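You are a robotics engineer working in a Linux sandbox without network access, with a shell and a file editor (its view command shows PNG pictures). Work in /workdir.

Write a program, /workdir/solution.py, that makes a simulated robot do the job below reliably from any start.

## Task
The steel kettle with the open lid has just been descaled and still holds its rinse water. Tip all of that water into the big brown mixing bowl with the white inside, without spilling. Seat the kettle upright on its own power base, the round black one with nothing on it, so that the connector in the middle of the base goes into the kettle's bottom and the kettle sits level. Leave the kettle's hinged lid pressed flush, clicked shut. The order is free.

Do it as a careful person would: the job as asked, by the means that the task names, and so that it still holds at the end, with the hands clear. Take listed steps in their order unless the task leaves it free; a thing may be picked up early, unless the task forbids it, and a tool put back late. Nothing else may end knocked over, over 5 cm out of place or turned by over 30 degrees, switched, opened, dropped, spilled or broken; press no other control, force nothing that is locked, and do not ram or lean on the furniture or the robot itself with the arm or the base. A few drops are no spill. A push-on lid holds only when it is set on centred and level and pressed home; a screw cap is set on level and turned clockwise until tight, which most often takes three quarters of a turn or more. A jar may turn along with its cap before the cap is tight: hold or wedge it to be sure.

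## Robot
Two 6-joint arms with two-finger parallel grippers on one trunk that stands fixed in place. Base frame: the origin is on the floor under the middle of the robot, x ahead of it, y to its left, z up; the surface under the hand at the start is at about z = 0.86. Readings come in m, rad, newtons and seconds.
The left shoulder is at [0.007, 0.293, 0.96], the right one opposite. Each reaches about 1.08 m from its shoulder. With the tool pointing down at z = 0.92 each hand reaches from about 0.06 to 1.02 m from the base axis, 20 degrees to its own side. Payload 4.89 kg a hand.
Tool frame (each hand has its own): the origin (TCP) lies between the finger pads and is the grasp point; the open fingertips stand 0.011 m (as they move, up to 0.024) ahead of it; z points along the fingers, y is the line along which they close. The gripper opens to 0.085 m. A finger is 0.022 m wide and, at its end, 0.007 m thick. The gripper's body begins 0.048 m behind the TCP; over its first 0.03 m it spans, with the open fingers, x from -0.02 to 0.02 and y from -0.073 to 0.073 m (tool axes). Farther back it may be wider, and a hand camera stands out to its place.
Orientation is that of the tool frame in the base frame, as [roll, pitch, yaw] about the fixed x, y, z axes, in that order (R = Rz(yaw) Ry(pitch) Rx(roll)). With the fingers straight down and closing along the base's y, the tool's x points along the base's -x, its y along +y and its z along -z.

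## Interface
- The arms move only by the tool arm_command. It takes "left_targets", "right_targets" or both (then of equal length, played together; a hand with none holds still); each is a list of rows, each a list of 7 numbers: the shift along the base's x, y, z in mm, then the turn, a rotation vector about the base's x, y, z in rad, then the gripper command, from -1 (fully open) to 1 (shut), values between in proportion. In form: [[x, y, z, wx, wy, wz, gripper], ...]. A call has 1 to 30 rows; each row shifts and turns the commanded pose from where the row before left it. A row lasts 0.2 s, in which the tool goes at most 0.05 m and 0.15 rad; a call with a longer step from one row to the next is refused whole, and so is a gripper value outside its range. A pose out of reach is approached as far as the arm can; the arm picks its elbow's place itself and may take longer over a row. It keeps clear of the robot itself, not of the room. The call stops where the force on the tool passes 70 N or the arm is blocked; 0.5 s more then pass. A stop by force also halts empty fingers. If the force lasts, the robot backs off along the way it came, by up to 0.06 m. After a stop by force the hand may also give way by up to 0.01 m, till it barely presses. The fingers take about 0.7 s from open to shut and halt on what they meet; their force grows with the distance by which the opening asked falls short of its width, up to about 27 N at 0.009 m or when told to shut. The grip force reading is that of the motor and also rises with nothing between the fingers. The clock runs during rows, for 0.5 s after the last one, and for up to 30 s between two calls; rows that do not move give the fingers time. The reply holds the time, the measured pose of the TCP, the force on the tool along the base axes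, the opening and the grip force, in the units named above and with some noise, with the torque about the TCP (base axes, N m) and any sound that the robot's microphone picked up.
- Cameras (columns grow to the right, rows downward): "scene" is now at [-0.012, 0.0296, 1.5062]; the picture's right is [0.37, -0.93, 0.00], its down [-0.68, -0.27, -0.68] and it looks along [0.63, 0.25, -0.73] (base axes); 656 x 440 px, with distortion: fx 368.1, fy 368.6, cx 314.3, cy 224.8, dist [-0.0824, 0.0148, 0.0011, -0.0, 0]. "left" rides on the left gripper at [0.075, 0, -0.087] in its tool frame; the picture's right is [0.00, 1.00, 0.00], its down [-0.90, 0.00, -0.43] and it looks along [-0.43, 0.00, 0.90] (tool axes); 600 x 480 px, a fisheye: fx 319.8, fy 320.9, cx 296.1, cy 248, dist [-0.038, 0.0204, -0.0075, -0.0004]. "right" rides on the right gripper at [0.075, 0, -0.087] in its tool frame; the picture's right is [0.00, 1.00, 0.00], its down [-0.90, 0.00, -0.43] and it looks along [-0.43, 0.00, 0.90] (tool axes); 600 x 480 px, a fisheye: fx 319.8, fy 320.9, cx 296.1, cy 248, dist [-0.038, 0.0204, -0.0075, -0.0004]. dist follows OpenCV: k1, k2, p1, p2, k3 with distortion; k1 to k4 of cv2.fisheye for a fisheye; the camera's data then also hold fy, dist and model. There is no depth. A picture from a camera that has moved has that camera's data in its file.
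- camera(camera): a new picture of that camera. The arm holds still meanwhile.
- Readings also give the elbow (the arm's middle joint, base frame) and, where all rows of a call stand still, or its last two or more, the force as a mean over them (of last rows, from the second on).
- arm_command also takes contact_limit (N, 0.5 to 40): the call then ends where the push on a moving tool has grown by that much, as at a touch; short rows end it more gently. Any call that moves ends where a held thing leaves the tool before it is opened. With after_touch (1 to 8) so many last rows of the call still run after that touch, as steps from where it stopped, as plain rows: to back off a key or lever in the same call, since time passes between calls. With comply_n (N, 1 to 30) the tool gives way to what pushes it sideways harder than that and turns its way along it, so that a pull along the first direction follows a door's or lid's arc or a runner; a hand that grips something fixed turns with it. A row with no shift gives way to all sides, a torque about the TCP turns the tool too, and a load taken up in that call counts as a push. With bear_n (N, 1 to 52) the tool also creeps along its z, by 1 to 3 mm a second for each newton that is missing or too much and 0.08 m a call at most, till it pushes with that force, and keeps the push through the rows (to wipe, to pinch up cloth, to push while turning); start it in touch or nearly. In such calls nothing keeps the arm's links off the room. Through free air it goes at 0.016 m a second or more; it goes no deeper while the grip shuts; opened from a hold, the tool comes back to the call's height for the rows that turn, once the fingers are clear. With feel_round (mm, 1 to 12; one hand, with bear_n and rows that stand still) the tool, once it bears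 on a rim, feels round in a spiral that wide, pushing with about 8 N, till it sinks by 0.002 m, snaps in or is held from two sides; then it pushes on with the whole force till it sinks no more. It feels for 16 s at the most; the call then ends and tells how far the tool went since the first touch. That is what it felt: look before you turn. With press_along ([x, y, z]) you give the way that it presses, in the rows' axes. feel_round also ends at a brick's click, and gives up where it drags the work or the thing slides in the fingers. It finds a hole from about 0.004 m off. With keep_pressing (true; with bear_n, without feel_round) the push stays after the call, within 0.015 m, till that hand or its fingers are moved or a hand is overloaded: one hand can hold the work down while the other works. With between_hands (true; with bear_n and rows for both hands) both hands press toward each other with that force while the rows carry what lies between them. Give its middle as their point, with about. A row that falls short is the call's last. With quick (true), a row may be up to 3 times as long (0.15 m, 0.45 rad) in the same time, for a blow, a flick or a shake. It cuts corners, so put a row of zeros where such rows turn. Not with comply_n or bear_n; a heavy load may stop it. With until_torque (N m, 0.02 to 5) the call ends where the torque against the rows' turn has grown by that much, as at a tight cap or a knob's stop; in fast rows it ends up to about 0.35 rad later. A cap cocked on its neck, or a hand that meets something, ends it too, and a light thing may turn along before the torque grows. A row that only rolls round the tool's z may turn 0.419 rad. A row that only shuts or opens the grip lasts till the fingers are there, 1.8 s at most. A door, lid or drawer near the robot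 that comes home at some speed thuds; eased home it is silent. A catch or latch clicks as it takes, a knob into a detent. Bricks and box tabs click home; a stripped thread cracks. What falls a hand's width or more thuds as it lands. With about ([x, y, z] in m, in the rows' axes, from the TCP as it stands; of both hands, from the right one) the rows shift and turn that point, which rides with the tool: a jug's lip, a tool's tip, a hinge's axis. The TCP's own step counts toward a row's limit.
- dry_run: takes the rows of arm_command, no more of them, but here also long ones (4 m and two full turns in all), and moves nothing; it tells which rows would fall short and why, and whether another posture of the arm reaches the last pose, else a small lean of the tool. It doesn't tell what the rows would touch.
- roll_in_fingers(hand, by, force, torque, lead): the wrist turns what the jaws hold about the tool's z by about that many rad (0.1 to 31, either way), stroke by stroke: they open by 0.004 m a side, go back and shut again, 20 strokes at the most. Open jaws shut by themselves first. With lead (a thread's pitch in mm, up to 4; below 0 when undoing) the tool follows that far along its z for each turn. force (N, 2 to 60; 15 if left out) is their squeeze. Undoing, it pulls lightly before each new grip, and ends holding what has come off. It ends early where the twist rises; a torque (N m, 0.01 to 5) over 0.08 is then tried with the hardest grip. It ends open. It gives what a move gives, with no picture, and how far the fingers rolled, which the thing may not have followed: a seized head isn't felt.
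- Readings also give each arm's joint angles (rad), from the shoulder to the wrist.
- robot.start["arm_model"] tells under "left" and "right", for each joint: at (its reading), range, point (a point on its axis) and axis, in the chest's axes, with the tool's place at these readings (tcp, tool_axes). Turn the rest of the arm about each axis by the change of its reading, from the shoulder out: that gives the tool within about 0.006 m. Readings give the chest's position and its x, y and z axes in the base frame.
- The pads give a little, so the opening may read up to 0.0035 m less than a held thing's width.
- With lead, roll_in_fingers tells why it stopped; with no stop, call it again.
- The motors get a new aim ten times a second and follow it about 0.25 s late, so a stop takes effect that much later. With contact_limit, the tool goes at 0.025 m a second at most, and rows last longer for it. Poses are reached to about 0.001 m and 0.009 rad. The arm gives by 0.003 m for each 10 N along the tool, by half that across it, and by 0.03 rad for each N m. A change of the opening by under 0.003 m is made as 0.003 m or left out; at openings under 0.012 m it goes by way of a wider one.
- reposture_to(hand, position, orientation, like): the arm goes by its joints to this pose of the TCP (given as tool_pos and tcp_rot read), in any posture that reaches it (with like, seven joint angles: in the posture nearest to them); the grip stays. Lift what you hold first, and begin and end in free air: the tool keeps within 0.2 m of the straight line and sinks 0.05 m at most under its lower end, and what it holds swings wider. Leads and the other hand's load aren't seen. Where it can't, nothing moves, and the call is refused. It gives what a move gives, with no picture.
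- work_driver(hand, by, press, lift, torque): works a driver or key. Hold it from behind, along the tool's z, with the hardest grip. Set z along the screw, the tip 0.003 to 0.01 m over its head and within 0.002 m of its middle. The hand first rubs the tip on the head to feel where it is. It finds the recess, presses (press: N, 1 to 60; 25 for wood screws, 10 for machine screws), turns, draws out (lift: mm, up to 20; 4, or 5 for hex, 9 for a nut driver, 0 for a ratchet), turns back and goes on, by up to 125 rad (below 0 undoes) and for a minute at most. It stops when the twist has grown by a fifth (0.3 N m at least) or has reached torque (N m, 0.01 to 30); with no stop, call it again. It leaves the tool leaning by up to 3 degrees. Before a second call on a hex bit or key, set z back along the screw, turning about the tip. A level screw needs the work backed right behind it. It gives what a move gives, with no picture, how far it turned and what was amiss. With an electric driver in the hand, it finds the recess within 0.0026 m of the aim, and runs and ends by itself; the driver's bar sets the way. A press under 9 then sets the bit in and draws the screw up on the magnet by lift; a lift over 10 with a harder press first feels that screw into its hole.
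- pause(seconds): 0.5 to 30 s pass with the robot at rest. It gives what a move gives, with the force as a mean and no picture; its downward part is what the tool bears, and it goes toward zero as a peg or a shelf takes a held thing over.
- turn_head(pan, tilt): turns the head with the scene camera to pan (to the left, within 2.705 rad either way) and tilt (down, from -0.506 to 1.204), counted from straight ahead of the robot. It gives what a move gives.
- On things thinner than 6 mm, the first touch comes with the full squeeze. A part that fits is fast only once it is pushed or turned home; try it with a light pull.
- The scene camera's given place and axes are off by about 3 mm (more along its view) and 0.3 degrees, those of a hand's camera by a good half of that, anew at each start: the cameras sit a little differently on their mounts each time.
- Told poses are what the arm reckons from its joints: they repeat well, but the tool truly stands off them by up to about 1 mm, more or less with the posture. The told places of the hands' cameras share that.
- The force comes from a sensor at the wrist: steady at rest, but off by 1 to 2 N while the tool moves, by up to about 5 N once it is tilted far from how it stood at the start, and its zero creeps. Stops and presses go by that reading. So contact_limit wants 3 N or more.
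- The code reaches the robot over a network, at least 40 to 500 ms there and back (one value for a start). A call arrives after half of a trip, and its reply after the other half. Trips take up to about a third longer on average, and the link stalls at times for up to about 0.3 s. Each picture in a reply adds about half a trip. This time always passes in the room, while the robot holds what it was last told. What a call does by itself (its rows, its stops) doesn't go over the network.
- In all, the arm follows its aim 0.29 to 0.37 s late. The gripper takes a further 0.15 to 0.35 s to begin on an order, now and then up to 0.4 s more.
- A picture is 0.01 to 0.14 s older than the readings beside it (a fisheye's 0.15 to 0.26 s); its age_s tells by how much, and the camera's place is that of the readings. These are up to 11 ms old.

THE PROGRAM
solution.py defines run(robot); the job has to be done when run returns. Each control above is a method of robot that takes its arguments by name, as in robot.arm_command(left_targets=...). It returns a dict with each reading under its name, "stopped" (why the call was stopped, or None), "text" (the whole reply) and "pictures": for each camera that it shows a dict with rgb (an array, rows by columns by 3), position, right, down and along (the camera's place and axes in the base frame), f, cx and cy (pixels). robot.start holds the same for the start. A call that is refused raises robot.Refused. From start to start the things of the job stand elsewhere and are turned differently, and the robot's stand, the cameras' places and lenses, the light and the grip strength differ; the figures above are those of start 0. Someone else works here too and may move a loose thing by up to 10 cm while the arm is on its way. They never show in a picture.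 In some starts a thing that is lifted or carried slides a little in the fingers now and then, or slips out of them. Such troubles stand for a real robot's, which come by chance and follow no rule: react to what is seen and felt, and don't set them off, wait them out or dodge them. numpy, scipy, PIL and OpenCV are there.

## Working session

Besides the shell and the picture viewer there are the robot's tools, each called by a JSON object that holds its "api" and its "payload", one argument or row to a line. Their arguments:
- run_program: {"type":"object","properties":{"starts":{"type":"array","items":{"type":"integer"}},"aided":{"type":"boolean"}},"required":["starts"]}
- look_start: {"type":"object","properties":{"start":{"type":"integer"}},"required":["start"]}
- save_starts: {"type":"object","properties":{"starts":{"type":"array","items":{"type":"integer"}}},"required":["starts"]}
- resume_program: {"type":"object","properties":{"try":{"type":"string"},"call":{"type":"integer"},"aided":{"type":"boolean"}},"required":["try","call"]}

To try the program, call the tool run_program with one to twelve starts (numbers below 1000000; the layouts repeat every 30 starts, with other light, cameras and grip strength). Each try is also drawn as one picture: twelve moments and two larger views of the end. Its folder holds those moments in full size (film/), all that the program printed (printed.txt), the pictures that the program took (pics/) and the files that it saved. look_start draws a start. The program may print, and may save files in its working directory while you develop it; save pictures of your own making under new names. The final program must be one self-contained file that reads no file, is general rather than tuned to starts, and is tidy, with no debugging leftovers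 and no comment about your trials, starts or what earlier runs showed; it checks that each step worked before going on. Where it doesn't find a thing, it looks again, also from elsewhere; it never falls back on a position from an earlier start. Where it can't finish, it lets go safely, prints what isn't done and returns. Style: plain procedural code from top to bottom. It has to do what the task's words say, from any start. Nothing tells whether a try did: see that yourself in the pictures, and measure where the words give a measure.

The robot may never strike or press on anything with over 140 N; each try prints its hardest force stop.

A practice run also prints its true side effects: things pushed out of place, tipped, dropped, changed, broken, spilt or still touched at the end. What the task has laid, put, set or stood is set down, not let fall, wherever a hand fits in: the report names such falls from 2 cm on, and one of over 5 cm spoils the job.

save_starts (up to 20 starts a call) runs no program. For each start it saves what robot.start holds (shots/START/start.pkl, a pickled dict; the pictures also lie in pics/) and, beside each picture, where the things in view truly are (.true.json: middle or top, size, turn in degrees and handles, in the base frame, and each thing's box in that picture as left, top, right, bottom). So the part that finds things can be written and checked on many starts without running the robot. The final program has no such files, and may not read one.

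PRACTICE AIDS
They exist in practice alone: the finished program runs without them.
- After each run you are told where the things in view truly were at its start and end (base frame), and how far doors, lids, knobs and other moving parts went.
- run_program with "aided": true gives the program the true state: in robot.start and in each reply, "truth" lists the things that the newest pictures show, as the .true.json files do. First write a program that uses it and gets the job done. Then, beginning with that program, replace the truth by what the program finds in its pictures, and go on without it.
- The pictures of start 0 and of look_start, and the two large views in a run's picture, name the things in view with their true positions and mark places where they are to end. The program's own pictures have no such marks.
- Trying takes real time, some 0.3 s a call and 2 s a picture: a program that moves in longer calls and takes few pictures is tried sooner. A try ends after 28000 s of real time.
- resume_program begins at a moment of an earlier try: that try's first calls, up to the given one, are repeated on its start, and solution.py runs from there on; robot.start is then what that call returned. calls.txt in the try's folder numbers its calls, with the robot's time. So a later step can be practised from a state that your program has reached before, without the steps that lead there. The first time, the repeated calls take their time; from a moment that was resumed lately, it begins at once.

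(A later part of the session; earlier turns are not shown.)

```bash
cd /workdir; sed -n 1,440p solution.py
```

```text
"""Shut the kettle's lid, empty the kettle into the mixing bowl and seat it on its base.

The right hand eases the lid shut by its knob. The left hand, which reaches the bowl, pours and
sets the kettle down again. The right hand, which reaches the base, seats it. The kettle is held
with one finger through the handle's loop, so the pads bear its moment with their faces.

A pose is a 4 x 4 matrix. The kettle's own frame has its origin in the middle of its bottom,
x toward the spout and z up. Lengths are in m; angles are in degrees, except for those of the head.
"""
from itertools import product
from types import SimpleNamespace

import cv2
import numpy as np
from scipy.ndimage import map_coordinates, maximum_filter
from scipy.spatial.transform import Rotation

COUNTER_Z = 0.86
SEARCH_X, SEARCH_Y, SEARCH_CELL = (0.30, 0.96), (-0.60, 0.85), 0.004

# The kettle: wall, handle, dark panel behind the handle, dark foot, switch, lid and the lip of the spout.
BODY_Z = np.array([0.0, 0.019, 0.06, 0.10, 0.14, 0.16, 0.18, 0.20, 0.22])
BODY_R = np.array([0.0783, 0.0805, 0.0772, 0.0741, 0.0706, 0.0684, 0.066, 0.0624, 0.0592])
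HANDLE_R = np.array([0.0909, 0.1011, 0.1109, 0.1208, 0.1280, 0.1294, 0.1273, 0.1247,
                     0.1224, 0.1198, 0.1153, 0.1071, 0.0962, 0.0829, 0.0700])
HANDLE_Z = np.array([0.0505, 0.0652, 0.0793, 0.0935, 0.1078, 0.1200, 0.1340, 0.1479,
                     0.1618, 0.1757, 0.1881, 0.1978, 0.2029, 0.2040, 0.2045])
HANDLE_TUBE = 0.0116
PANEL_HALF, PANEL_Z = 40.0, (0.0384, 0.1882)
FOOT_BAND = 0.0194
SWITCH_BEARING, SWITCH_R, SWITCH_HALF, SWITCH_Z = 119.7, (0.100, 0.1275), 0.0124, 0.0247
HINGE = np.array([-0.063, 0.0, 0.219])
LID_R, LID_CUT, LID_OPEN = 0.060, 0.047, 82.0
KNOB = np.array([0.0765, 0.0, 0.0215])
LIP = np.array([0.077, 0.0, 0.22])

BOWL_R, BOWL_WHITE_R, BOWL_H = 0.13, 0.127, 0.101
BASE_R, BASE_H, BASE_FLOOR = 0.0913, 0.022, 0.016

# Two holes in each open finger, in the axes of the hand's camera.
FINGER_HOLES = np.array([[-0.0295, 0.0371, 0.0511], [0.0295, 0.0371, 0.0511],
                         [-0.0239, 0.0399, 0.0452], [0.0239, 0.0399, 0.0452]])


# ---------------------------------------------------------------- geometry

def unit(v):
    v = np.asarray(v, float)
    return v / (np.linalg.norm(v, axis=-1, keepdims=True) + 1e-12)


def shift(x=0.0, y=0.0, z=0.0):
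    pose = np.eye(4)
    pose[:3, 3] = x, y, z
    return pose


def turn(x=0.0, y=0.0, z=0.0):
    pose = np.eye(4)
    pose[:3, :3] = Rotation.from_rotvec([x, y, z], degrees=True).as_matrix()
    return pose


def turn_about(point, x=0.0, y=0.0, z=0.0):
    return shift(*point) @ turn(x, y, z) @ shift(*-np.asarray(point))


def aim(position, ahead, camera_side):
    """Tool pose with the fingers along ahead and the hand camera toward camera_side."""
    z = unit(ahead)
    y = unit(np.cross(z, camera_side))
    pose = shift(*position)
    pose[:3, :3] = np.column_stack([np.cross(y, z), y, z])
    return pose


def apply(pose, points):
    return np.asarray(points) @ pose[:3, :3].T + pose[:3, 3]


def rotation_between(a, b):
    return Rotation.from_matrix(b[:3, :3] @ a[:3, :3].T).as_rotvec()


def gap(a, b):
    """Distance and angle between two poses."""
    return np.linalg.norm(a[:3, 3] - b[:3, 3]), np.degrees(np.linalg.norm(rotation_between(a, b)))


def yaw_of(pose):
    return np.degrees(np.arctan2(pose[1, 0], pose[0, 0]))


def tilt_of(pose):
    return np.degrees(np.arccos(np.clip(pose[2, 2], -1, 1)))


def upright(pose, z):
    return shift(pose[0, 3], pose[1, 3], z) @ turn(z=yaw_of(pose))


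def ring(radius, z, bearings):
    radius, z, a = np.broadcast_arrays(radius, z, np.radians(bearings))
    return np.stack([radius * np.cos(a), radius * np.sin(a), z], -1)


def lid_frame(angle):
    return shift(*HINGE) @ turn(y=-angle)


# ---------------------------------------------------------------- pictures

def project(picture, points):
    """Pixels of points given in the base frame, and which of them the picture shows."""
    d = points - picture["position"]
    x, y, z = d @ picture["right"], d @ picture["down"], d @ picture["along"]
    k = picture["dist"]
    r = np.hypot(x, y) + 1e-12
    off_axis = np.arctan2(r, z)
    if picture["model"] == "fisheye":
        t = np.minimum(off_axis, 1.2)
        scale = t * (1 + k[0] * t ** 2 + k[1] * t ** 4 + k[2] * t ** 6 + k[3] * t ** 8) / r
        u, v = x * scale, y * scale
        # The hand's own fingers hide what lies beyond the tool's mid-plane behind their tips.
        ahead, across = 0.902 * z - 0.431 * y, 0.431 * z + 0.902 * y
        hidden = (ahead * 0.075 < across * 0.122) & (np.abs(x) * 0.055 < across * 0.085)
        shown = (off_axis < 1.0) & ~hidden
    else:
        x, y = x / np.maximum(z, 1e-3), y / np.maximum(z, 1e-3)
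        r2 = np.minimum(x * x + y * y, 2.0)
        scale = 1 + k[0] * r2 + k[1] * r2 ** 2 + k[4] * r2 ** 3
        u = x * scale + 2 * k[2] * x * y + k[3] * (r2 + 2 * x * x)
        v = y * scale + k[2] * (r2 + 2 * y * y) + 2 * k[3] * x * y
        shown = off_axis < 0.95
    pixels = np.stack([picture["f"] * u + picture["cx"], picture["fy"] * v + picture["cy"]], -1)
    rows, columns = picture["rgb"].shape[:2]
    return pixels, shown & ((pixels > 3) & (pixels < [columns - 4, rows - 4])).all(-1)


def prepare(picture):
    """Add the maps that searching and fitting use, scaled by the counter's own colour."""
    rgb = cv2.GaussianBlur(np.asarray(picture["rgb"], np.float32), (0, 0), 0.8)
    red, green, blue = rgb.transpose(2, 0, 1)
    light = (red + green + blue) / 3
    warmth = (red - blue) / (3 * light + 30)
    counter = (warmth > 0.11) & (red > 1.12 * green) & (red > 90)
    usual_light, usual_warmth = 130.0, 0.25
    if counter.mean() > 0.02:
        usual_light, usual_warmth = np.median(light[counter]), np.median(warmth[counter])
    light, warmth = light / usual_light, warmth / usual_warmth
    dark = np.clip((0.62 - light) / 0.2, 0, 1)
    orange = np.clip((warmth - 0.45) / 0.25, 0, 1) * (1 - dark)
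    white = np.clip((light - 0.75) / 0.25, 0, 1) * (1 - orange)
    return dict(picture, light=light, tint=-blue / (red + 20), dark=dark, orange=orange, white=white)


def sample(image, pixels):
    return map_coordinates(image, [pixels[..., 1], pixels[..., 0]], order=1, mode="nearest")


def camera_axes(picture):
    return np.array([picture["right"], picture["down"], picture["along"]], float)


def mount_error(picture):
    """How far a hand camera sits off its told place, in its own axes, judged by the holes in the open fingers."""
    level = np.log(picture["light"] + 0.1)
    spots = cv2.GaussianBlur(level, (0, 0), 5) - cv2.GaussianBlur(level, (0, 0), 2.5)
    # A hole on or beyond the picture's lower edge counts as half found.
    spots[-5:] = 0.25
    across, along = np.linspace(-0.006, 0.006, 49), np.linspace(-0.009, 0.009, 73)
    errors = np.stack(np.meshgrid(across, across, along), -1).reshape(-1, 3)
    places = (picture["position"] + (hole - errors) @ camera_axes(picture) for hole in FINGER_HOLES)
    score = sum(sample(spots, project(picture, points)[0]) for points in places) / len(FINGER_HOLES)
    return errors[score.argmax()] * (score.max() > 0.3)


def search(pictures, template, yaws=(0,)):
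    """The five best upright poses on the counter for a template of (map name, weight, points) groups."""
    margin = int(0.17 / SEARCH_CELL)
    xs, ys = (np.arange(lo - margin * SEARCH_CELL, hi + margin * SEARCH_CELL, SEARCH_CELL)
              for lo, hi in (SEARCH_X, SEARCH_Y))
    grid = np.stack(np.meshgrid(xs, ys, [COUNTER_Z], indexing="ij"), -1)[:, :, 0]
    nx, ny = len(xs) - 2 * margin, len(ys) - 2 * margin
    layers = {}
    for name, _, points in template:
        for z in points[:, 2]:
            if (name, z) not in layers:
                views = [project(picture, grid + [0, 0, z]) for picture in pictures]
                layers[name, z] = sum(sample(picture[name], pixels) * shown
                                      for picture, (pixels, shown) in zip(pictures, views))
    scores = np.zeros((len(yaws), nx, ny), np.float32)
    for score, yaw in zip(scores, yaws):
        for name, weight, points in template:
            cells = np.round(apply(turn(z=yaw), points)[:, :2] / SEARCH_CELL).astype(int) + margin
            for (i, j), z in zip(cells, points[:, 2]):
                score += weight / len(points) * layers[name, z][i:i + nx, j:j + ny]
    peaks = np.argwhere(scores == maximum_filter(scores, (5, 15, 15), mode=("wrap", "nearest", "nearest")))
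    peaks = peaks[np.argsort(-scores[tuple(peaks.T)])[:5]]
    return [shift(xs[i + margin], ys[j + margin], COUNTER_Z) @ turn(z=yaws[k]) for k, i, j in peaks]


def find_edges(picture, channel, edges, pose, reach):
    """Look across each model edge for the step up to its bright side, within reach pixels."""
    points, along, outward = edges(apply(np.linalg.inv(pose), picture["position"])).transpose(1, 0, 2)
    pixels, shown = project(picture, apply(pose, points))
    tangent = unit(project(picture, apply(pose, points + 0.001 * along))[0] - pixels)
    normal = tangent[:, ::-1] * [1, -1]
    side = project(picture, apply(pose, points + 0.001 * outward))[0] - pixels
    normal *= np.sign((normal * side).sum(1, keepdims=True))
    points, pixels, tangent, normal = points[shown], pixels[shown], tangent[shown], normal[shown]
    steps = np.arange(-reach - 1.5, reach + 1.6, 0.5)
    line = pixels[:, None] + steps[:, None] * normal[:, None]
    profile = sum(sample(picture[channel], line + s * tangent[:, None]) for s in (-1, 0, 1)) / 3
    slope, steps = profile[:, 4:] - profile[:, :-4], steps[2:-2]
    inner = slope[:, 1:-1]
    crest = (inner >= slope[:, :-2]) & (inner >= slope[:, 2:])
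    merit = crest * np.sqrt(np.maximum(inner, 0)) * np.exp(-(steps[1:-1] / reach) ** 2)
    pick, each = merit.argmax(1) + 1, np.arange(len(points))
    before, at, after = (slope[each, pick + s] for s in (-1, 0, 1))
    offset = steps[pick] + np.clip(0.25 * (after - before) / np.maximum(2 * at - before - after, 1e-6), -0.5, 0.5)
    strength = np.clip((at - 0.02) / 0.06, 0, 1) * (merit.max(1) > 0)
    return points, normal, pixels + offset[:, None] * normal, offset, strength


def fit(pictures, channel, edges, pose, freedom, reaches, pivot=np.zeros(3)):
    """Pull a model's edges onto those in the pictures.

    freedom is the leeway along and about the model's own axes through pivot; zero holds that one fixed.
    Returns the pose and the share of the edges in view that were found where the pose puts them.
    """
    freedom = np.asarray(freedom, float)
    free, guess = np.flatnonzero(freedom), pose
    values = np.zeros(6)

    def pose_at(v):
        return guess @ shift(*(v * freedom)[:3]) @ turn_about(pivot, *(v * freedom)[3:])

    def misses(v):
        return np.concatenate([((project(picture, apply(pose_at(v), points))[0] - seen) * normal).sum(1)
                               for picture, (points, normal, seen, _, _) in zip(pictures, found)])

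    for reach in reaches:
        found = [find_edges(picture, channel, edges, pose_at(values), reach) for picture in pictures]
        strength = np.concatenate([f[4] for f in found])
        if len(strength) < 15:
            return guess, 0.0
        for _ in range(3):
            miss = misses(values)
            slopes = np.array([(misses(values + 1e-3 * np.eye(6)[i]) - miss) / 1e-3 for i in free])
            weighted = slopes * strength / (1 + (miss / (0.3 * reach)) ** 2) ** 2
            values[free] -= np.linalg.solve(weighted @ slopes.T + np.eye(len(free)), weighted @ miss + values[free])
    return pose_at(values), float(np.mean(strength * (np.abs(misses(values)) < 1.5)))


# ---------------------------------------------------------------- models

def edge_rows(points, along, outward):
    return np.stack(np.broadcast_arrays(points, along, outward), 1)


def circle_edges(radius, z, bearings, outward=None):
    radial = ring(1.0, 0.0, bearings)
    return edge_rows(ring(radius, z, bearings), ring(1.0, 0.0, bearings + 90), radial if outward is None else outward)


def body_radius(z):
    return np.interp(z, BODY_Z, BODY_R)


def hidden_by_kettle(eye, points, lid):
    """Which points the kettle's body, handle or lid hides from an eye, all in the kettle's frame."""
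    rays = unit(eye - points)
    way = points[:, None] + np.linspace(0.006, 0.26, 64)[:, None] * rays[:, None]
    z = way[..., 2]
    inside = (z > 0) & (z < BODY_Z[-1] - 0.003) & (np.hypot(way[..., 0], way[..., 1]) < body_radius(z) - 0.001)
    tube = ring(HANDLE_R, HANDLE_Z, 180.0)
    inside |= (np.linalg.norm(way[:, :, None] - tube, axis=-1) < HANDLE_TUBE - 0.002).any(-1)
    on_lid = apply(np.linalg.inv(lid_frame(lid)), way) + [HINGE[0], 0, 0]
    inside |= (np.abs(on_lid[..., 2] - 0.002) < 0.003) & (np.hypot(on_lid[..., 0], on_lid[..., 1]) < LID_R - 0.006)
    return inside.any(1)


def lid_edges(lid):
    rows = circle_edges(LID_R, 0.001, np.arange(45, 316, 9))
    if lid:
        cut = edge_rows([[LID_CUT, y, 0.001] for y in np.linspace(-0.03, 0.03, 7)], [0, 1, 0], [1, 0, 0])
        rows = np.concatenate([rows, cut])
    rows[:, 0, 0] -= HINGE[0]
    rows = rows @ lid_frame(lid)[:3, :3].T
    rows[:, 0] += HINGE
    return rows


def kettle_edges(eye, lid):
    """Outlines of the kettle's dark parts as an eye sees them: (point, tangent, bright side)."""
    up = np.array([0.0, 0.0, 1.0])
    dense = np.arange(0, len(HANDLE_R) - 0.9, 0.5)
    tube = ring(*(np.interp(dense, np.arange(len(v)), v) for v in (HANDLE_R, HANDLE_Z)), 180.0)
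    along = unit(np.gradient(tube, axis=0))
    side = unit(np.cross(along, tube - eye))
    parts = [edge_rows(tube + s * HANDLE_TUBE * side, along, s * side) for s in (1, -1)]

    heights = np.linspace(PANEL_Z[0] + 0.004, PANEL_Z[1] - 0.004, 20)
    across = 180 + np.linspace(-PANEL_HALF + 3, PANEL_HALF - 3, 16)
    wall = [circle_edges(body_radius(z), z, across, s * up) for z, s in zip(PANEL_Z, (-1, 1))]
    wall.append(circle_edges(body_radius(FOOT_BAND), FOOT_BAND, np.arange(0, 360, 6), up))
    wall.append(circle_edges(BODY_R[0], 0.0, np.arange(0, 360, 6), -up))
    flare = np.interp(heights, (BODY_Z[1:] + BODY_Z[:-1]) / 2, np.diff(BODY_R) / np.diff(BODY_Z))
    grazing = np.degrees(np.arccos(np.clip(
        (body_radius(heights) + flare * (eye[2] - heights)) / np.hypot(eye[0], eye[1]), -1, 1)))
    for s in (1, -1):
        bearing = 180 + s * PANEL_HALF
        wall.append(edge_rows(ring(body_radius(heights), heights, bearing), ring(flare, 1.0, bearing),
                              ring(1.0, 0.0, bearing + s * 90)))
        bearing = np.degrees(np.arctan2(eye[1], eye[0])) + s * grazing
        parts.append(edge_rows(ring(body_radius(heights), heights, bearing), ring(flare, 1.0, bearing),
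                               ring(1.0, 0.0, bearing)))
    wall = np.concatenate(wall)
    parts.append(wall[(unit(wall[:, 0] * [1, 1, 0]) * unit(eye - wall[:, 0])).sum(1) > 0.1])

    paddle = [edge_rows([[r, s * SWITCH_HALF, SWITCH_Z] for r in np.linspace(*SWITCH_R, 6)[1:-1]], [1, 0, 0], [0, s, 0])
              for s in (1, -1)]
    paddle.append(edge_rows([[SWITCH_R[1], y, SWITCH_Z] for y in (-0.007, 0, 0.007)], [0, 1, 0], [1, 0, 0]))
    parts.append(np.concatenate(paddle) @ turn(z=SWITCH_BEARING)[:3, :3].T)

    if lid and eye[2] > BODY_Z[-1] + 0.05:
        parts.append(circle_edges(BODY_R[-1] - 0.002, BODY_Z[-1], np.arange(45, 316, 9)))
    rows = np.concatenate(parts + [lid_edges(lid)])
    return rows[~hidden_by_kettle(eye, rows[:, 0], lid)]


def kettle_template():
    around = np.arange(0, 360, 30)
    tube = ring(HANDLE_R[::2], HANDLE_Z[::2], 180.0)
    beside = np.concatenate([tube + [-0.012, s * 0.028, 0] for s in (1, -1)])
    switch = ring(np.mean(SWITCH_R), SWITCH_Z, np.array([SWITCH_BEARING]))
    return [("dark", 2.0, np.concatenate([ring(r, BODY_Z[-1], around) for r in (0.025, 0.047)])),
            ("dark", -1.5, ring(0.08, BODY_Z[-1], np.arange(-120, 121, 20))),
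            ("dark", 1.5, tube),
            ("dark", -1.0, beside),
            ("dark", 0.4, switch),
            ("orange", 1.0, ring(0.11, 0.0, around))]


def bowl_edges(eye):
    return circle_edges(BOWL_WHITE_R, BOWL_H, np.arange(0, 360, 5))


def bowl_template():
    around = np.arange(0, 360, 15)
    return [("white", 1.0, ring(BOWL_R - 0.018, BOWL_H, around)),
            ("white", 0.3, ring(BOWL_R / 2, BOWL_H, around)),
            ("orange", 1.0, ring(BOWL_R + 0.012, BOWL_H, around))]


def base_edges(eye):
    """The base's outline: the top of its rim on the far side, its foot on the near side."""
    bearings = np.arange(0, 360, 4)
    facing = (ring(1.0, 0.0, bearings) * unit((eye - ring(BASE_R, 0.0, bearings)) * [1, 1, 0])).sum(1)
    return circle_edges(BASE_R, np.where(facing < 0, BASE_H, 0.0), bearings)


def base_template():
    around = np.arange(0, 360, 15)
    return [("dark", 1.0, np.concatenate([ring(r, BASE_H, around) for r in (0.03, 0.06, 0.082)])),
            ("orange", 0.5, ring(BASE_R + 0.015, BASE_H, around)),
            ("orange", 0.5, ring(BASE_R + 0.015, 0.0, around))]


# Leeways for fit, and how many pixels it reaches in each of its rounds.
SLIDING = (0.03, 0.03, 0, 0, 0, 0)
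STANDING = (0.03, 0.03, 0, 0, 0, 15)
LOOSE = (0.01, 0.01, 0.005, 3, 3, 6)
IN_HAND = (0.002, 0.005, 0.01, 5, 4, 5)
FROM_AFAR, FROM_NEAR = (10, 6, 4, 3, 3), (20, 14, 10, 7, 5, 3, 3)


def best(matches):
    return max(matches, key=lambda match: match[1])


def fit_kettle(pictures, pose, lid, freedom=STANDING, reaches=FROM_NEAR, **options):
    return fit(pictures, "light", lambda eye: kettle_edges(eye, lid), pose, freedom, reaches, **options)


def fit_bowl(pictures, pose):
    return fit(pictures, "tint", bowl_edges, pose, SLIDING, FROM_AFAR)


def fit_base(pictures, pose, reaches=FROM_AFAR):
    return fit(pictures, "light", base_edges, pose, SLIDING, reaches)


def detect_kettle(pictures):
    return best(fit_kettle(pictures, guess, lid, reaches=FROM_AFAR)
                for guess in search(pictures, kettle_template(), np.arange(0, 360, 10)) for lid in (LID_OPEN, 0.0))


def detect_bowl(pictures):
    return best(fit_bowl(pictures, guess) for guess in search(pictures, bowl_template()))


def detect_base(pictures):
    return best(fit_base(pictures, guess) for guess in search(pictures, base_template()))


def lid_match(picture, kettle, lid):
    """Share of the outline of the lid's outer half that a picture shows at this angle."""
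    rows = lid_edges(lid)
    rows = rows[np.linalg.norm(rows[:, 0] - HINGE, axis=1) > 1.4 * LID_R]
    _, _, _, offset, strength = find_edges(picture, "light", lambda eye: rows, kettle, 6)
    return float(np.sum(strength * np.exp(-(offset / 4) ** 2))) / len(rows)


def lid_angle(picture, kettle):
    """The angle at which the lid stands up from the kettle, or zero where it does not."""
    angle, quality = best((lid, lid_match(picture, kettle, lid)) for lid in np.arange(LID_OPEN, 10, -2))
    return angle if quality > 0.72 else 0.0


# ---------------------------------------------------------------- arms

GRIP_POINT = np.array([-0.1265, 0.0, 0.138])
GRASP = shift(*GRIP_POINT) @ turn(y=7.5) @ aim((0, 0, 0), (0, -3, -4), (0, 1, 0)) @ shift(z=-0.004)
# The open fingers enter the loop a little off the handle's middle, so that the inner one clears the kettle's wall.
ENTRY = shift(x=-0.0045) @ GRASP
OPEN, NARROW, SHUT, HELD_WIDTH = 0.044, 0.035, 0.0, (0.017, 0.038)
EMPTY_WEIGHT = 8.9
TRAVEL_X, TRAVEL_Z = 0.40, 1.28
LEFT_UPPER_ARM = np.array([0.06, 0.42])
# Each hand's way from over the counter to its rest. The right arm folds back to make room for the left wrist.
PARK = {"left": [aim((0.32, 0.42, 1.30), (0, 0, -1), (-1, 0, 0))],
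        "right": [aim(place, (0, 0, -1), (0, 1, 0)) for place in ((0.20, -0.74, 1.25), (-0.34, -0.76, 1.22))]}
HEAD_VIEWS = [(0.1, 0.8), (0.55, 0.8), (-0.3, 0.75), (0.1, 1.05)]
LOOKOUTS = [("right", aim((0.40, -0.22, TRAVEL_Z), (1, 0, -2), (-1, 0, 0))),
            ("left", aim((0.40, 0.10, TRAVEL_Z), (1, 0, -2), (-1, 0, 0))),
            ("left", aim((0.40, 0.50, TRAVEL_Z), (1, 0, -2), (-1, 0, 0)))]
# Shares of a model's outline that count as a glimpse, a sighting and a match not worth bettering.
FAINT, SURE, CLEAR = 0.38, 0.5, 0.74
```

```bash
cd /workdir; sed -n 441,869p solution.py
```

```text
CARRY_TILT, READY_TILT, POUR_TILT = 35, 55, 118


class Trouble(Exception):
    """A step cannot go on as planned."""


def tool_pose(job, hand):
    pose = shift(*job.reading[hand + "_tool_pos"])
    pose[:3, :3] = Rotation.from_euler("xyz", job.reading[hand + "_tcp_rot"]).as_matrix()
    return pose


def play(job, hand, steps, **options):
    """Play rows of shifts and turns with the present grip; tell whether they ran without a stop."""
    rows = [[*map(float, step), 1 - 2 * job.opening[hand] / 0.085] for step in steps]
    for first in range(0, len(rows), 30):
        job.reading = job.robot.arm_command(**{hand + "_targets": rows[first:first + 30]}, **options)
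        job.clicks += "heard: click" in job.reading["text"]
        if job.reading["stopped"]:
            return False
    return True


def move(job, hand, poses, step=0.035, swing=6.0, **options):
    """Take a hand through poses, by at most step and swing a row; tell whether it got there."""
    steps, last = [], tool_pose(job, hand)
    for pose in poses:
        distance, angle = gap(last, pose)
        count = int(max(distance / step, angle / swing)) + 1
        steps += [np.r_[1000 * (pose[:3, 3] - last[:3, 3]), rotation_between(last, pose)] / count] * count
        last = pose
    if not play(job, hand, steps, **options):
        return False
    distance, angle = gap(tool_pose(job, hand), last)
    return distance < 0.01 and angle < 4


def go(job, hand, poses, **options):
    if not move(job, hand, poses, **options):
        raise Trouble(f"the {hand} hand did not get where it was sent")


def set_fingers(job, hand, opening):
    job.opening[hand] = opening
    play(job, hand, np.zeros((6, 6)))


def holds(job, hand):
    return job.opening[hand] == SHUT and HELD_WIDTH[0] < job.reading[hand + "_opening"] < HELD_WIDTH[1]


def weigh(job, hand, seconds=0.8):
    job.reading = job.robot.pause(seconds=seconds)
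    return -job.reading[hand + "_contact_force"][2]


def gate(hand, pose):
    """The pose above all that stands on the counter, and before the wall cabinets, that leads to a pose."""
    above = PARK[hand][0].copy()
    y = max(pose[1, 3], -0.12) if hand == "left" else min(pose[1, 3], -0.12)
    above[:3, 3] = np.clip(pose[0, 3] - 0.06, TRAVEL_X - 0.04, TRAVEL_X), y, TRAVEL_Z
    return above


def parked(job, hand):
    return gap(tool_pose(job, hand), PARK[hand][-1])[0] < 0.02


def travel(job, hand, pose):
    go(job, hand, (PARK[hand][::-1] if parked(job, hand) else []) + [gate(hand, pose), pose])


def park(job, hand):
    """Draw an empty hand back along its fingers, then up and aside."""
    if parked(job, hand):
        return
    tool = tool_pose(job, hand)
    if tool[2, 3] < TRAVEL_Z - 0.1:
        tool = tool @ shift(z=-0.06)
        move(job, hand, [tool, shift(z=max(TRAVEL_Z - 0.11 - tool[2, 3], 0)) @ tool], step=0.02)
    go(job, hand, [gate(hand, tool)] + PARK[hand])


# ---------------------------------------------------------------- looking

def look(job, camera):
    job.reading = job.robot.pause(seconds=0.5)
    picture = prepare(job.robot.camera(camera=camera)["pictures"][camera])
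    picture["position"] = picture["position"] + job.mount[camera] @ camera_axes(picture)
    return picture


def find(job, name, detect):
    """Search the counter with the head's camera and, failing that, with those of the parked hands."""
    for pan, tilt in HEAD_VIEWS:
        job.robot.turn_head(pan=pan, tilt=tilt)
        pose, quality = detect([look(job, "scene")])
        if quality > SURE:
            return pose
    for hand, lookout in LOOKOUTS:
        travel(job, hand, lookout)
        pose, quality = detect([look(job, hand)])
        park(job, hand)
        if quality > SURE:
            return pose
    raise Trouble(f"the {name} is not to be seen")


def track_kettle(job, hand, freedom=STANDING):
    """Correct the standing kettle's pose from close by."""
    picture = look(job, hand)
    pose, quality = fit_kettle([picture], job.kettle, job.lid, freedom)
    if quality < FAINT or gap(pose, job.kettle)[0] > 0.035:
        raise Trouble("the kettle is not where it was")
    job.kettle = pose
    return picture


def held_pose(job, hand):
    return tool_pose(job, hand) @ np.linalg.inv(job.hold)


def track_hold(job, hand):
    """Measure where the fingers hold the kettle, which may have sunk and swung; tell whether it was seen."""
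    picture, pivot = look(job, hand), job.hold[:3, 3]

    def match(guess):
        return fit_kettle([picture], guess, job.lid, IN_HAND, pivot=pivot)

    matches = []
    for sunk, *angles in product((0, 0.022), (0, 11, -11), (0, 11), (0, -11, 11)):
        matches.append(match(held_pose(job, hand) @ shift(y=-0.3 * sunk, z=-sunk) @ turn_about(pivot, *angles)))
        if matches[-1][1] > CLEAR:
            break
    pose, quality = best([*matches, match(best(matches)[0])])
    if quality > SURE:
        job.hold = np.linalg.inv(pose) @ tool_pose(job, hand)
    return quality > SURE


# ---------------------------------------------------------------- holding the kettle

def take_kettle(job, hand):
    """Come down beside the handle, put one finger through its loop and grip."""
    travel(job, hand, job.kettle @ aim((GRIP_POINT[0], 0.10, 0.35), (-0.6, -1, -3), (0, 1, 0)))
    track_kettle(job, hand)
    go(job, hand, [job.kettle @ shift(y=0.08, z=0.02) @ ENTRY], step=0.025)
    track_kettle(job, hand)
    go(job, hand, [job.kettle @ shift(y=0.045) @ ENTRY, job.kettle @ ENTRY], step=0.005, contact_limit=7)
    track_kettle(job, hand)
    if gap(tool_pose(job, hand), job.kettle @ ENTRY)[0] > 0.007:
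        raise Trouble("the handle is not between the fingers")
    job.opening[hand] = NARROW
    go(job, hand, [job.kettle @ GRASP], step=0.002)
    set_fingers(job, hand, SHUT)
    if not holds(job, hand):
        raise Trouble("the fingers missed the handle")
    job.hold, job.carrier, job.stand, job.way_back = GRASP, hand, job.kettle, []


def carry(job, hand, poses, step=0.02, swing=3.0):
    """Take the held kettle through poses of its own."""
    arrived = move(job, hand, [pose @ job.hold for pose in poses], step, swing)
    if not holds(job, hand):
        raise Trouble("the kettle has left the fingers")
    if not arrived:
        raise Trouble("the kettle did not get where it was to go")


def check_hold(job, hand, allowed=0.026):
    if not track_hold(job, hand):
        raise Trouble("the kettle is not seen in the hand")
    if gap(job.hold, GRASP)[0] > allowed:
        raise Trouble("the kettle has slid in the fingers")


def lift(job, hand, poses):
    """Raise the kettle just off the counter, and go on only with a hold that has room to spare."""
    carry(job, hand, poses, step=0.008)
    check_hold(job, hand, 0.013)
    job.way_back = [shift(z=0.05) @ job.stand]


def advance(job, hand, pose):
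    """Carry the kettle to a pose that its way back will pass again, and see that it is still well held."""
    carry(job, hand, [pose])
    job.way_back.insert(0, pose)
    check_hold(job, hand)


def retrace(job, hand):
    """Carry the kettle back till it hangs over the place that it was taken from."""
    while job.way_back:
        carry(job, hand, job.way_back[:1])
        job.way_back.pop(0)
    track_hold(job, hand)


def lower(job, hand, depth):
    """Lower the held kettle until something bears its weight."""
    move(job, hand, [shift(z=-depth) @ tool_pose(job, hand)], step=0.002, contact_limit=EMPTY_WEIGHT)
    if not job.reading["stopped"]:
        raise Trouble("nothing takes the kettle's weight")


def let_go(job, hand):
    """Open the fingers, duck under the top of the handle's loop if they have slid up to it, and draw them out."""
    set_fingers(job, hand, NARROW)
    job.carrier = None
    ducked = shift(z=-np.clip(job.hold[2, 3] - GRASP[2, 3] - 0.008, 0, 0.006)) @ tool_pose(job, hand)
    out = np.cross([0, 0, 1], ducked[:3, 1])
    go(job, hand, [ducked, shift(*0.06 * out) @ ducked], step=0.008)
    job.opening[hand] = OPEN


def put_back(job, hand):
    """Set the kettle down on the place that it hangs over, and let go."""
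    height = np.clip(held_pose(job, hand)[2, 3] - COUNTER_Z, 0.006, 0.018)
    carry(job, hand, [shift(z=height) @ job.stand], step=0.006, swing=2.0)
    lower(job, hand, 0.04)
    let_go(job, hand)


# ---------------------------------------------------------------- the lid

def at_knob(lid, back=0.0):
    """Tool pose, in the kettle's frame, with the fingertips around the knob of a lid at that angle."""
    pitch = np.interp(lid, (0, LID_OPEN), (75, 25))
    return (shift(*apply(lid_frame(lid), KNOB)) @ turn(y=pitch) @ aim((0, 0, 0), (1, 0, 0), (0, 0, 1))
            @ shift(z=-0.009 - back))


def shut_lid(job):
    job.kettle = find(job, "kettle", detect_kettle)
    view = shift(z=0.05) @ at_knob(LID_OPEN, 0.13)
    travel(job, "right", job.kettle @ view)
    job.lid = lid_angle(track_kettle(job, "right"), job.kettle)
    go(job, "right", [job.kettle @ at_knob(job.lid, 0.06)], step=0.02)
    track_kettle(job, "right")
    go(job, "right", [job.kettle @ at_knob(job.lid)], step=0.005, contact_limit=6)
    set_fingers(job, "right", SHUT)
    if not holds(job, "right"):
        raise Trouble("the fingers missed the lid's knob")

    clicks = job.clicks
    if job.lid:
        go(job, "right", [job.kettle @ at_knob(lid) for lid in np.arange(job.lid, 8, -5)], step=0.008)
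    move(job, "right", [job.kettle @ at_knob(lid) for lid in (min(job.lid, 4), 0, -5)], step=0.002, contact_limit=14)
    flush = job.reading["stopped"] and gap(tool_pose(job, "right"), job.kettle @ at_knob(0))[0] < 0.005
    set_fingers(job, "right", OPEN)
    go(job, "right", [tool_pose(job, "right") @ shift(z=-0.06), job.kettle @ view], step=0.02)
    job.lid = 0.0
    job.lid = lid_angle(track_kettle(job, "right"), job.kettle)
    if job.lid or not (job.clicks > clicks or flush):
        raise Trouble("the lid has not caught")
    park(job, "right")


# ---------------------------------------------------------------- the water

def over_bowl(bowl, tilt):
    """Kettle pose with the lip a little short of the bowl's middle and the wall clear of its rim.

    The nearer the bowl is to the left upper arm, the more the kettle pours across, to keep off that arm.
    """
    x, y = bowl[:2, 3] - LEFT_UPPER_ARM
    near = np.clip((0.62 - np.hypot(x, y)) / 0.27, 0, 1)
    yaw = np.degrees(np.arctan2(y, x)) + 45 + 21 * near
    height = np.interp(tilt, (READY_TILT, 70, 85, 95), (0.30, 0.21, 0.155, 0.14))
    return bowl @ shift(z=height) @ turn(z=yaw) @ shift(-0.025, -0.035 * near ** 2) @ turn(y=tilt) @ shift(*-LIP)


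def watch_bowl(job, bowl):
    """Look with the right hand's camera until the bowl is seen to stand under the spout."""
    place = np.array([0.56, max(bowl[1, 3] - 0.62, -0.30), 1.24])
    travel(job, "right", aim(place, bowl[:3, 3] + [0, 0, 0.25] - place, (0, 0, 1)))
    for _ in range(4):
        picture = look(job, "right")
        seen, quality = best([fit_bowl([picture], bowl), detect_bowl([picture])])
        if quality < FAINT:
            raise Trouble("the bowl is not where it was")
        if gap(seen, bowl)[0] < 0.02:
            return seen
        bowl = seen
        advance(job, "left", over_bowl(bowl, READY_TILT))
    raise Trouble("the bowl does not stay in place")


def pour(job, bowl):
    """Tip the kettle slowly till it points well down, and keep it so till it grows no lighter."""
    carry(job, "left", [over_bowl(bowl, tilt) for tilt in (62, 70)], swing=2.0)
    job.way_back.insert(0, over_bowl(bowl, 70))
    check_hold(job, "left")
    job.way_back.insert(0, over_bowl(bowl, 90))
    carry(job, "left", [over_bowl(bowl, tilt) for tilt in range(73, POUR_TILT + 1, 3)], swing=0.8)
    track_hold(job, "left")
    if tilt_of(held_pose(job, "left")) < POUR_TILT - 5:
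        carry(job, "left", [over_bowl(bowl, POUR_TILT)], step=0.008, swing=1.0)
    load = weigh(job, "left", 1.5)
    for _ in range(10):
        before, load = load, weigh(job, "left", 1.5)
        if before - load < 0.15:
            return
    raise Trouble("the water does not stop running")


def empty_kettle(job):
    job.kettle = find(job, "kettle", detect_kettle)
    bowl = find(job, "bowl", detect_bowl)
    take_kettle(job, "left")

    # Tipped over its foot first, the full kettle hangs nearer under the fingers and stays put in them.
    tipped = [shift(z=0.0002 * tilt) @ job.stand @ turn_about((BODY_R[0], 0, 0), y=tilt) for tilt in range(5, 26, 5)]
    lift(job, "left", [*tipped, shift(z=0.025) @ tipped[-1]])
    advance(job, "left", shift(z=0.2) @ job.stand @ turn(y=CARRY_TILT))
    advance(job, "left", over_bowl(bowl, READY_TILT))
    pour(job, watch_bowl(job, bowl))

    park(job, "right")
    retrace(job, "left")
    weight = weigh(job, "left")
    put_back(job, "left")
    weight -= weigh(job, "left")
    park(job, "left")
    if weight > EMPTY_WEIGHT + 1.3:
        raise Trouble("the kettle still holds water")


# ---------------------------------------------------------------- the base

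def line_up(job, target, turns):
    """Bring the kettle in the right hand to a pose. It may yield in the grip, so after some turns, only shift it."""
    for turning in [True] * turns + [False] * 3:
        kettle = held_pose(job, "right")
        carry(job, "right", [target if turning else shift(*target[:3, 3] - kettle[:3, 3]) @ kettle], step=0.008)
        check_hold(job, "right")
        kettle = held_pose(job, "right")
        if gap(kettle, target)[0] < 0.0015 and tilt_of(kettle) < (1.5 if turning else 5):
            return
    raise Trouble("the kettle does not hang still in the fingers")


def seat_kettle(job):
    job.kettle = find(job, "kettle", detect_kettle)
    base = find(job, "base", detect_base)
    travel(job, "right", base @ aim((-0.17, -0.06, 0.27), (1, 0.1, -1.2), (-1, 0, 0)))
    base, quality = fit_base([look(job, "right")], base, FROM_NEAR)
    if quality < SURE:
        raise Trouble("the base is not where it was")
    # Only the head will see the base under the kettle, so its own, less exact view is kept to compare with.
    job.robot.turn_head(pan=-0.3, tilt=0.75)
    from_head, _ = detect_base([look(job, "scene")])
    take_kettle(job, "right")

    seated = shift(z=BASE_FLOOR) @ base @ turn(z=100)
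    lift(job, "right", [shift(z=0.045) @ job.stand])
    advance(job, "right", shift(x=-0.21, z=0.05) @ seated)
    advance(job, "right", shift(z=0.055) @ seated)
    line_up(job, shift(z=0.035) @ seated, 3)
    seen, quality = fit_base([look(job, "scene")], from_head)
    if quality < FAINT or gap(seen, from_head)[0] > 0.01:
        raise Trouble("the base is not where it was")
    line_up(job, shift(z=0.016) @ seated, 0)
    lower(job, "right", 0.028)
    track_hold(job, "right")
    job.kettle = held_pose(job, "right")
    if gap(job.kettle, seated)[0] > 0.012:
        raise Trouble("the kettle has come down beside its seat")

    job.on_base = True
    set_fingers(job, "right", NARROW)
    track_kettle(job, "right", LOOSE)
    if gap(job.kettle, seated)[0] > 0.005 or job.kettle[2, 3] > seated[2, 3] + 0.0025 or tilt_of(job.kettle) > 1.3:
        set_fingers(job, "right", SHUT)
        job.on_base = False
        carry(job, "right", [shift(z=0.04) @ held_pose(job, "right")], step=0.008)
        raise Trouble("the kettle does not sit level in its base")
    let_go(job, "right")
    track_kettle(job, "right")
    park(job, "right")


# ---------------------------------------------------------------- the job

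def withdraw(job):
    """Set down what is held, let go and park both hands."""
    if job.carrier != "right":
        set_fingers(job, "right", OPEN)
        park(job, "right")
    if job.carrier and holds(job, job.carrier):
        retrace(job, job.carrier)
        put_back(job, job.carrier)
    job.carrier = None
    for hand in PARK:
        set_fingers(job, hand, OPEN)
        park(job, hand)


def attempt(job, action):
    """Run an action, and tell whether it went through."""
    try:
        action(job)
    except (Trouble, job.robot.Refused) as trouble:
        print(f"In {action.__name__}: {trouble}.")
        return False
    return True


def accomplish(job, step):
    """Try a step till it works, starting afresh each time; tell whether it did."""
    for _ in range(10):
        if attempt(job, step):
            return True
        if not any(attempt(job, withdraw) for _ in range(3)) or job.on_base:
            break
    return False


def run(robot):
    job = SimpleNamespace(robot=robot, reading=robot.start, opening={"left": OPEN, "right": OPEN}, clicks=0,
                          kettle=None, lid=LID_OPEN, stand=None, on_base=False, carrier=None, hold=GRASP, way_back=[])
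    job.mount = {hand: mount_error(prepare(robot.start["pictures"][hand])) for hand in PARK} | {"scene": np.zeros(3)}
    attempt(job, withdraw)
    steps = [(shut_lid, "shutting the lid"), (empty_kettle, "emptying the kettle into the bowl"),
             (seat_kettle, "seating the kettle on its base")]
    while steps and accomplish(job, steps[0][0]):
        steps.pop(0)
    print("Not done: " + ", ".join(name for _, name in steps) + "." if steps else "Done.")
```

View /workdir/dev/end_new.png

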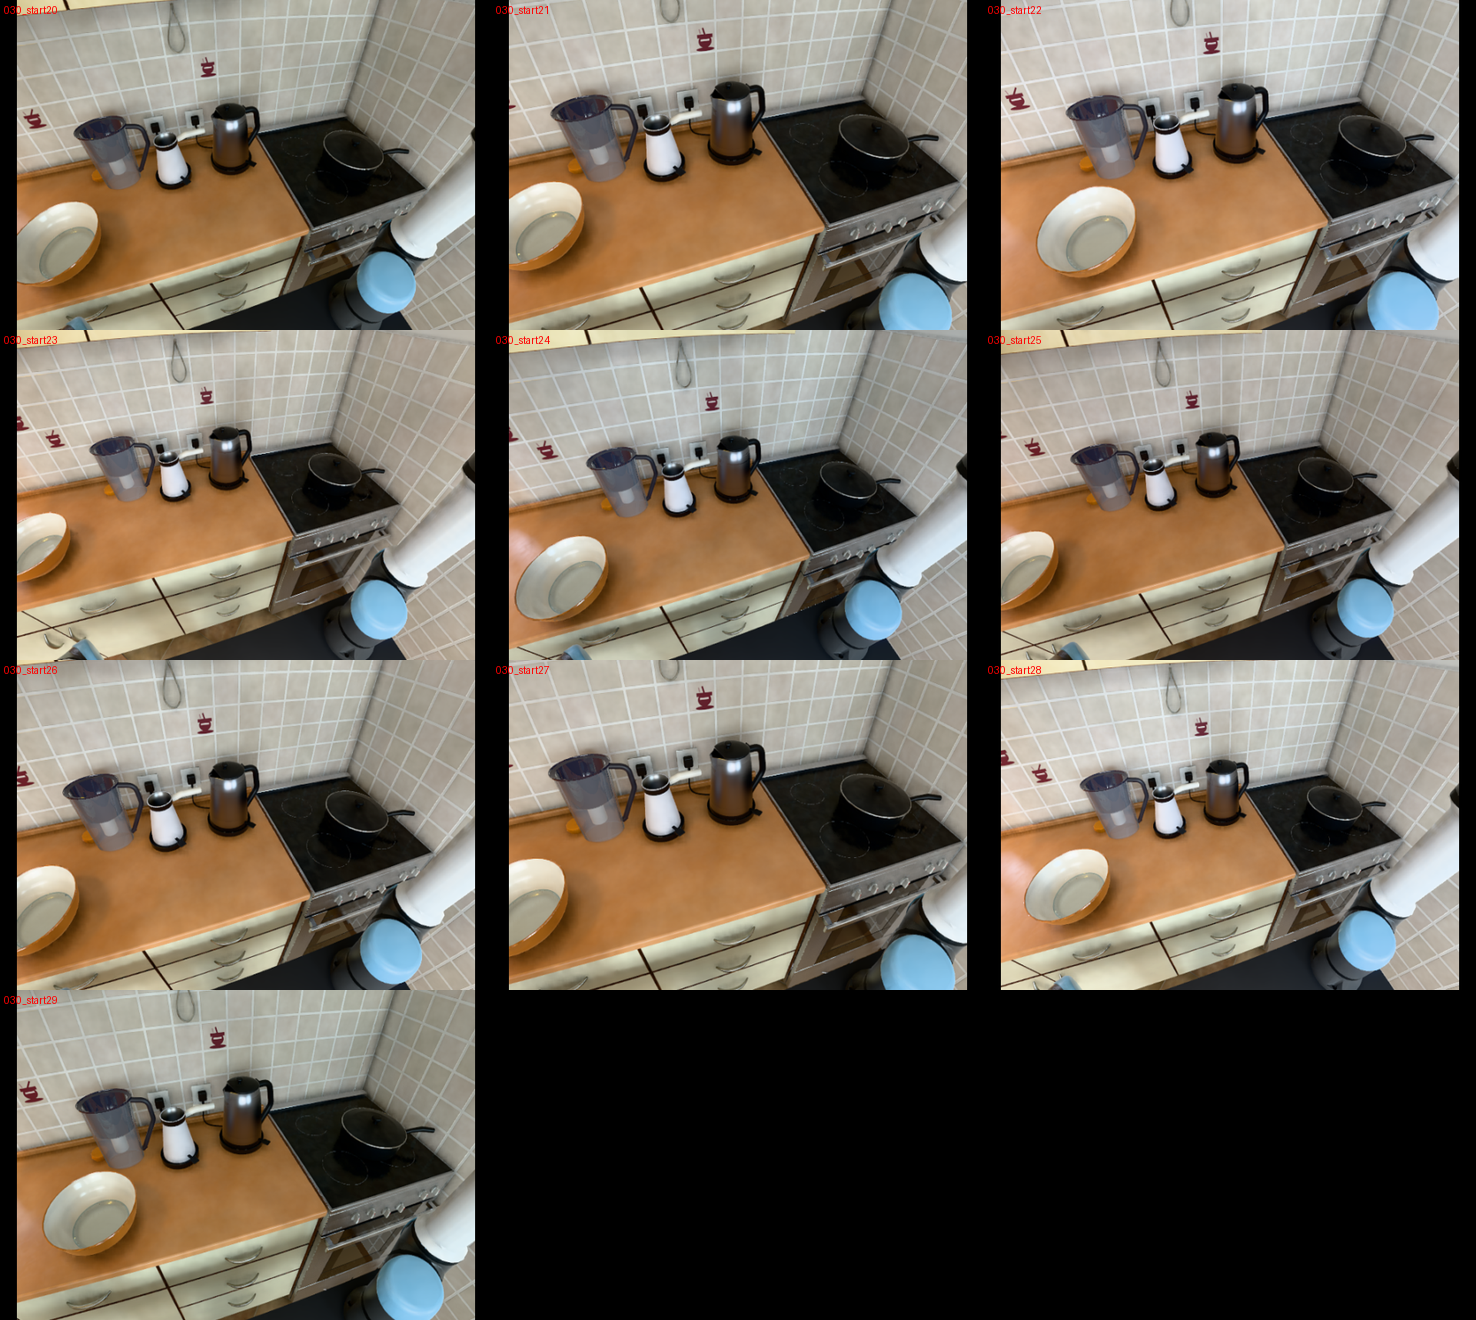

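View /workdir/dev/end_old.png

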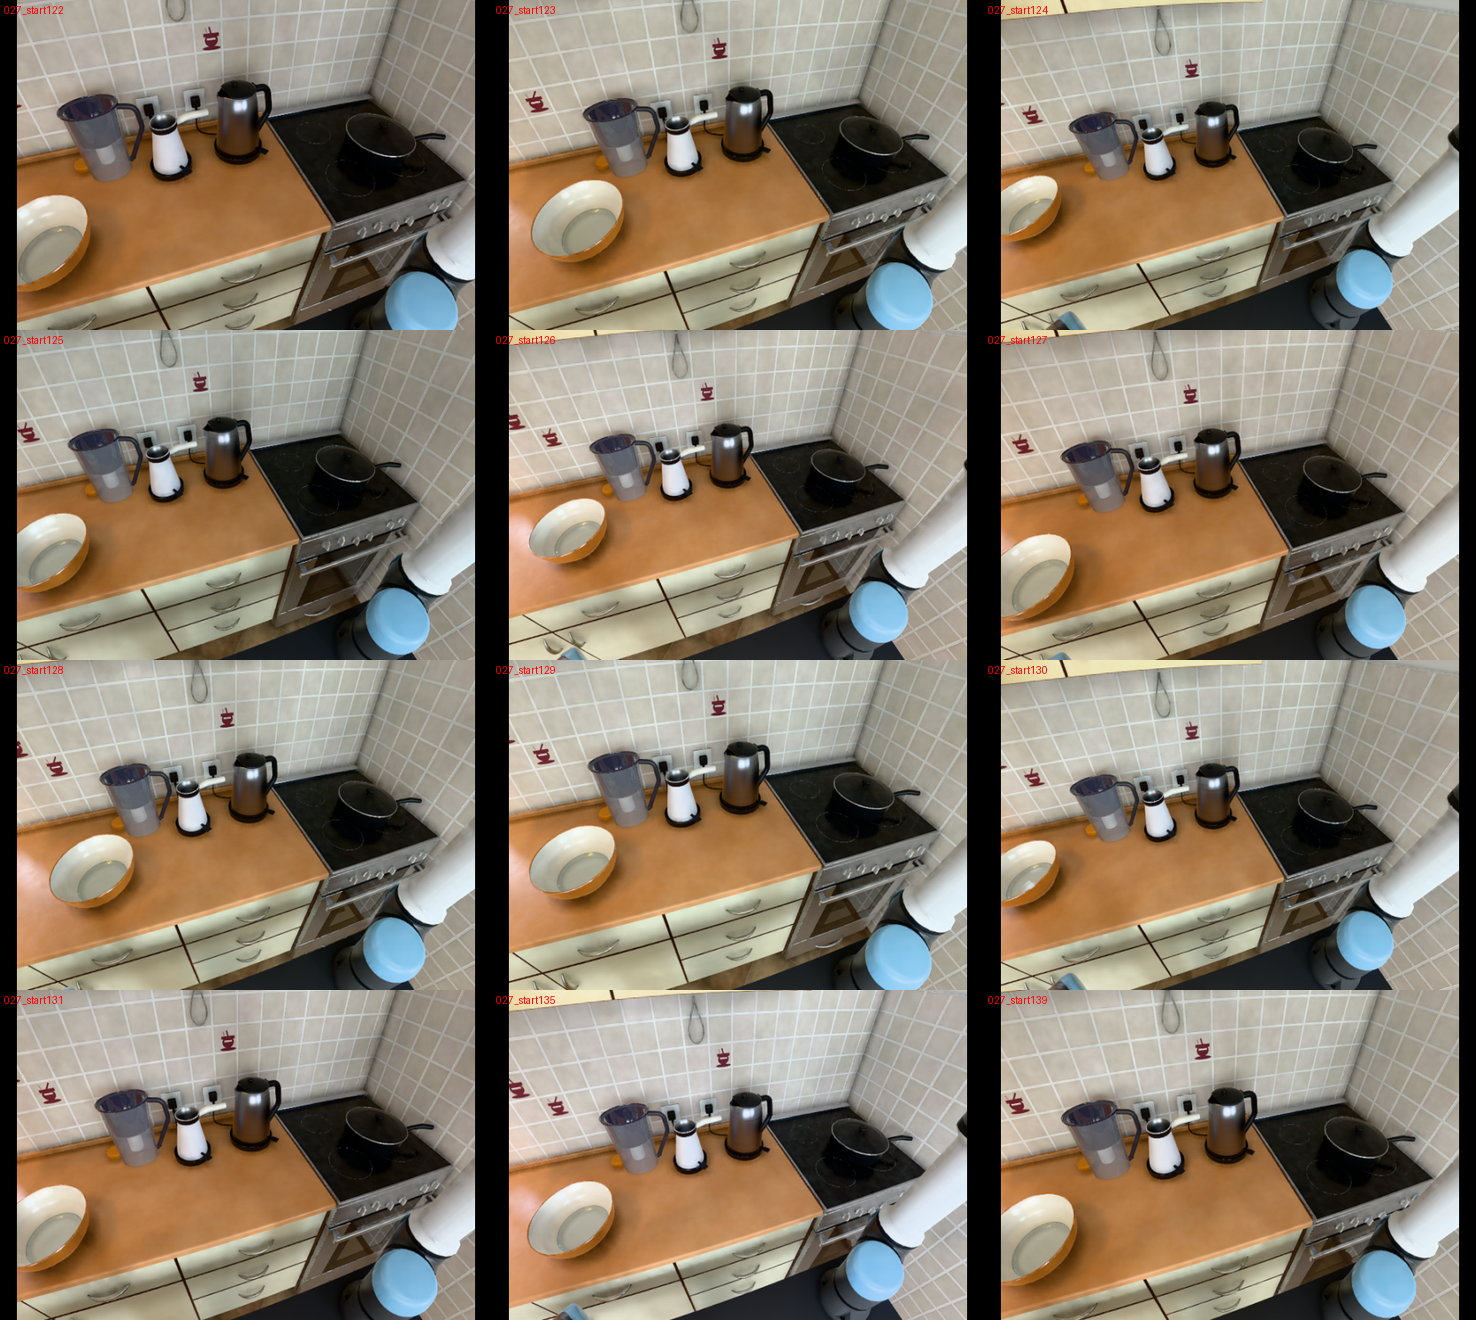

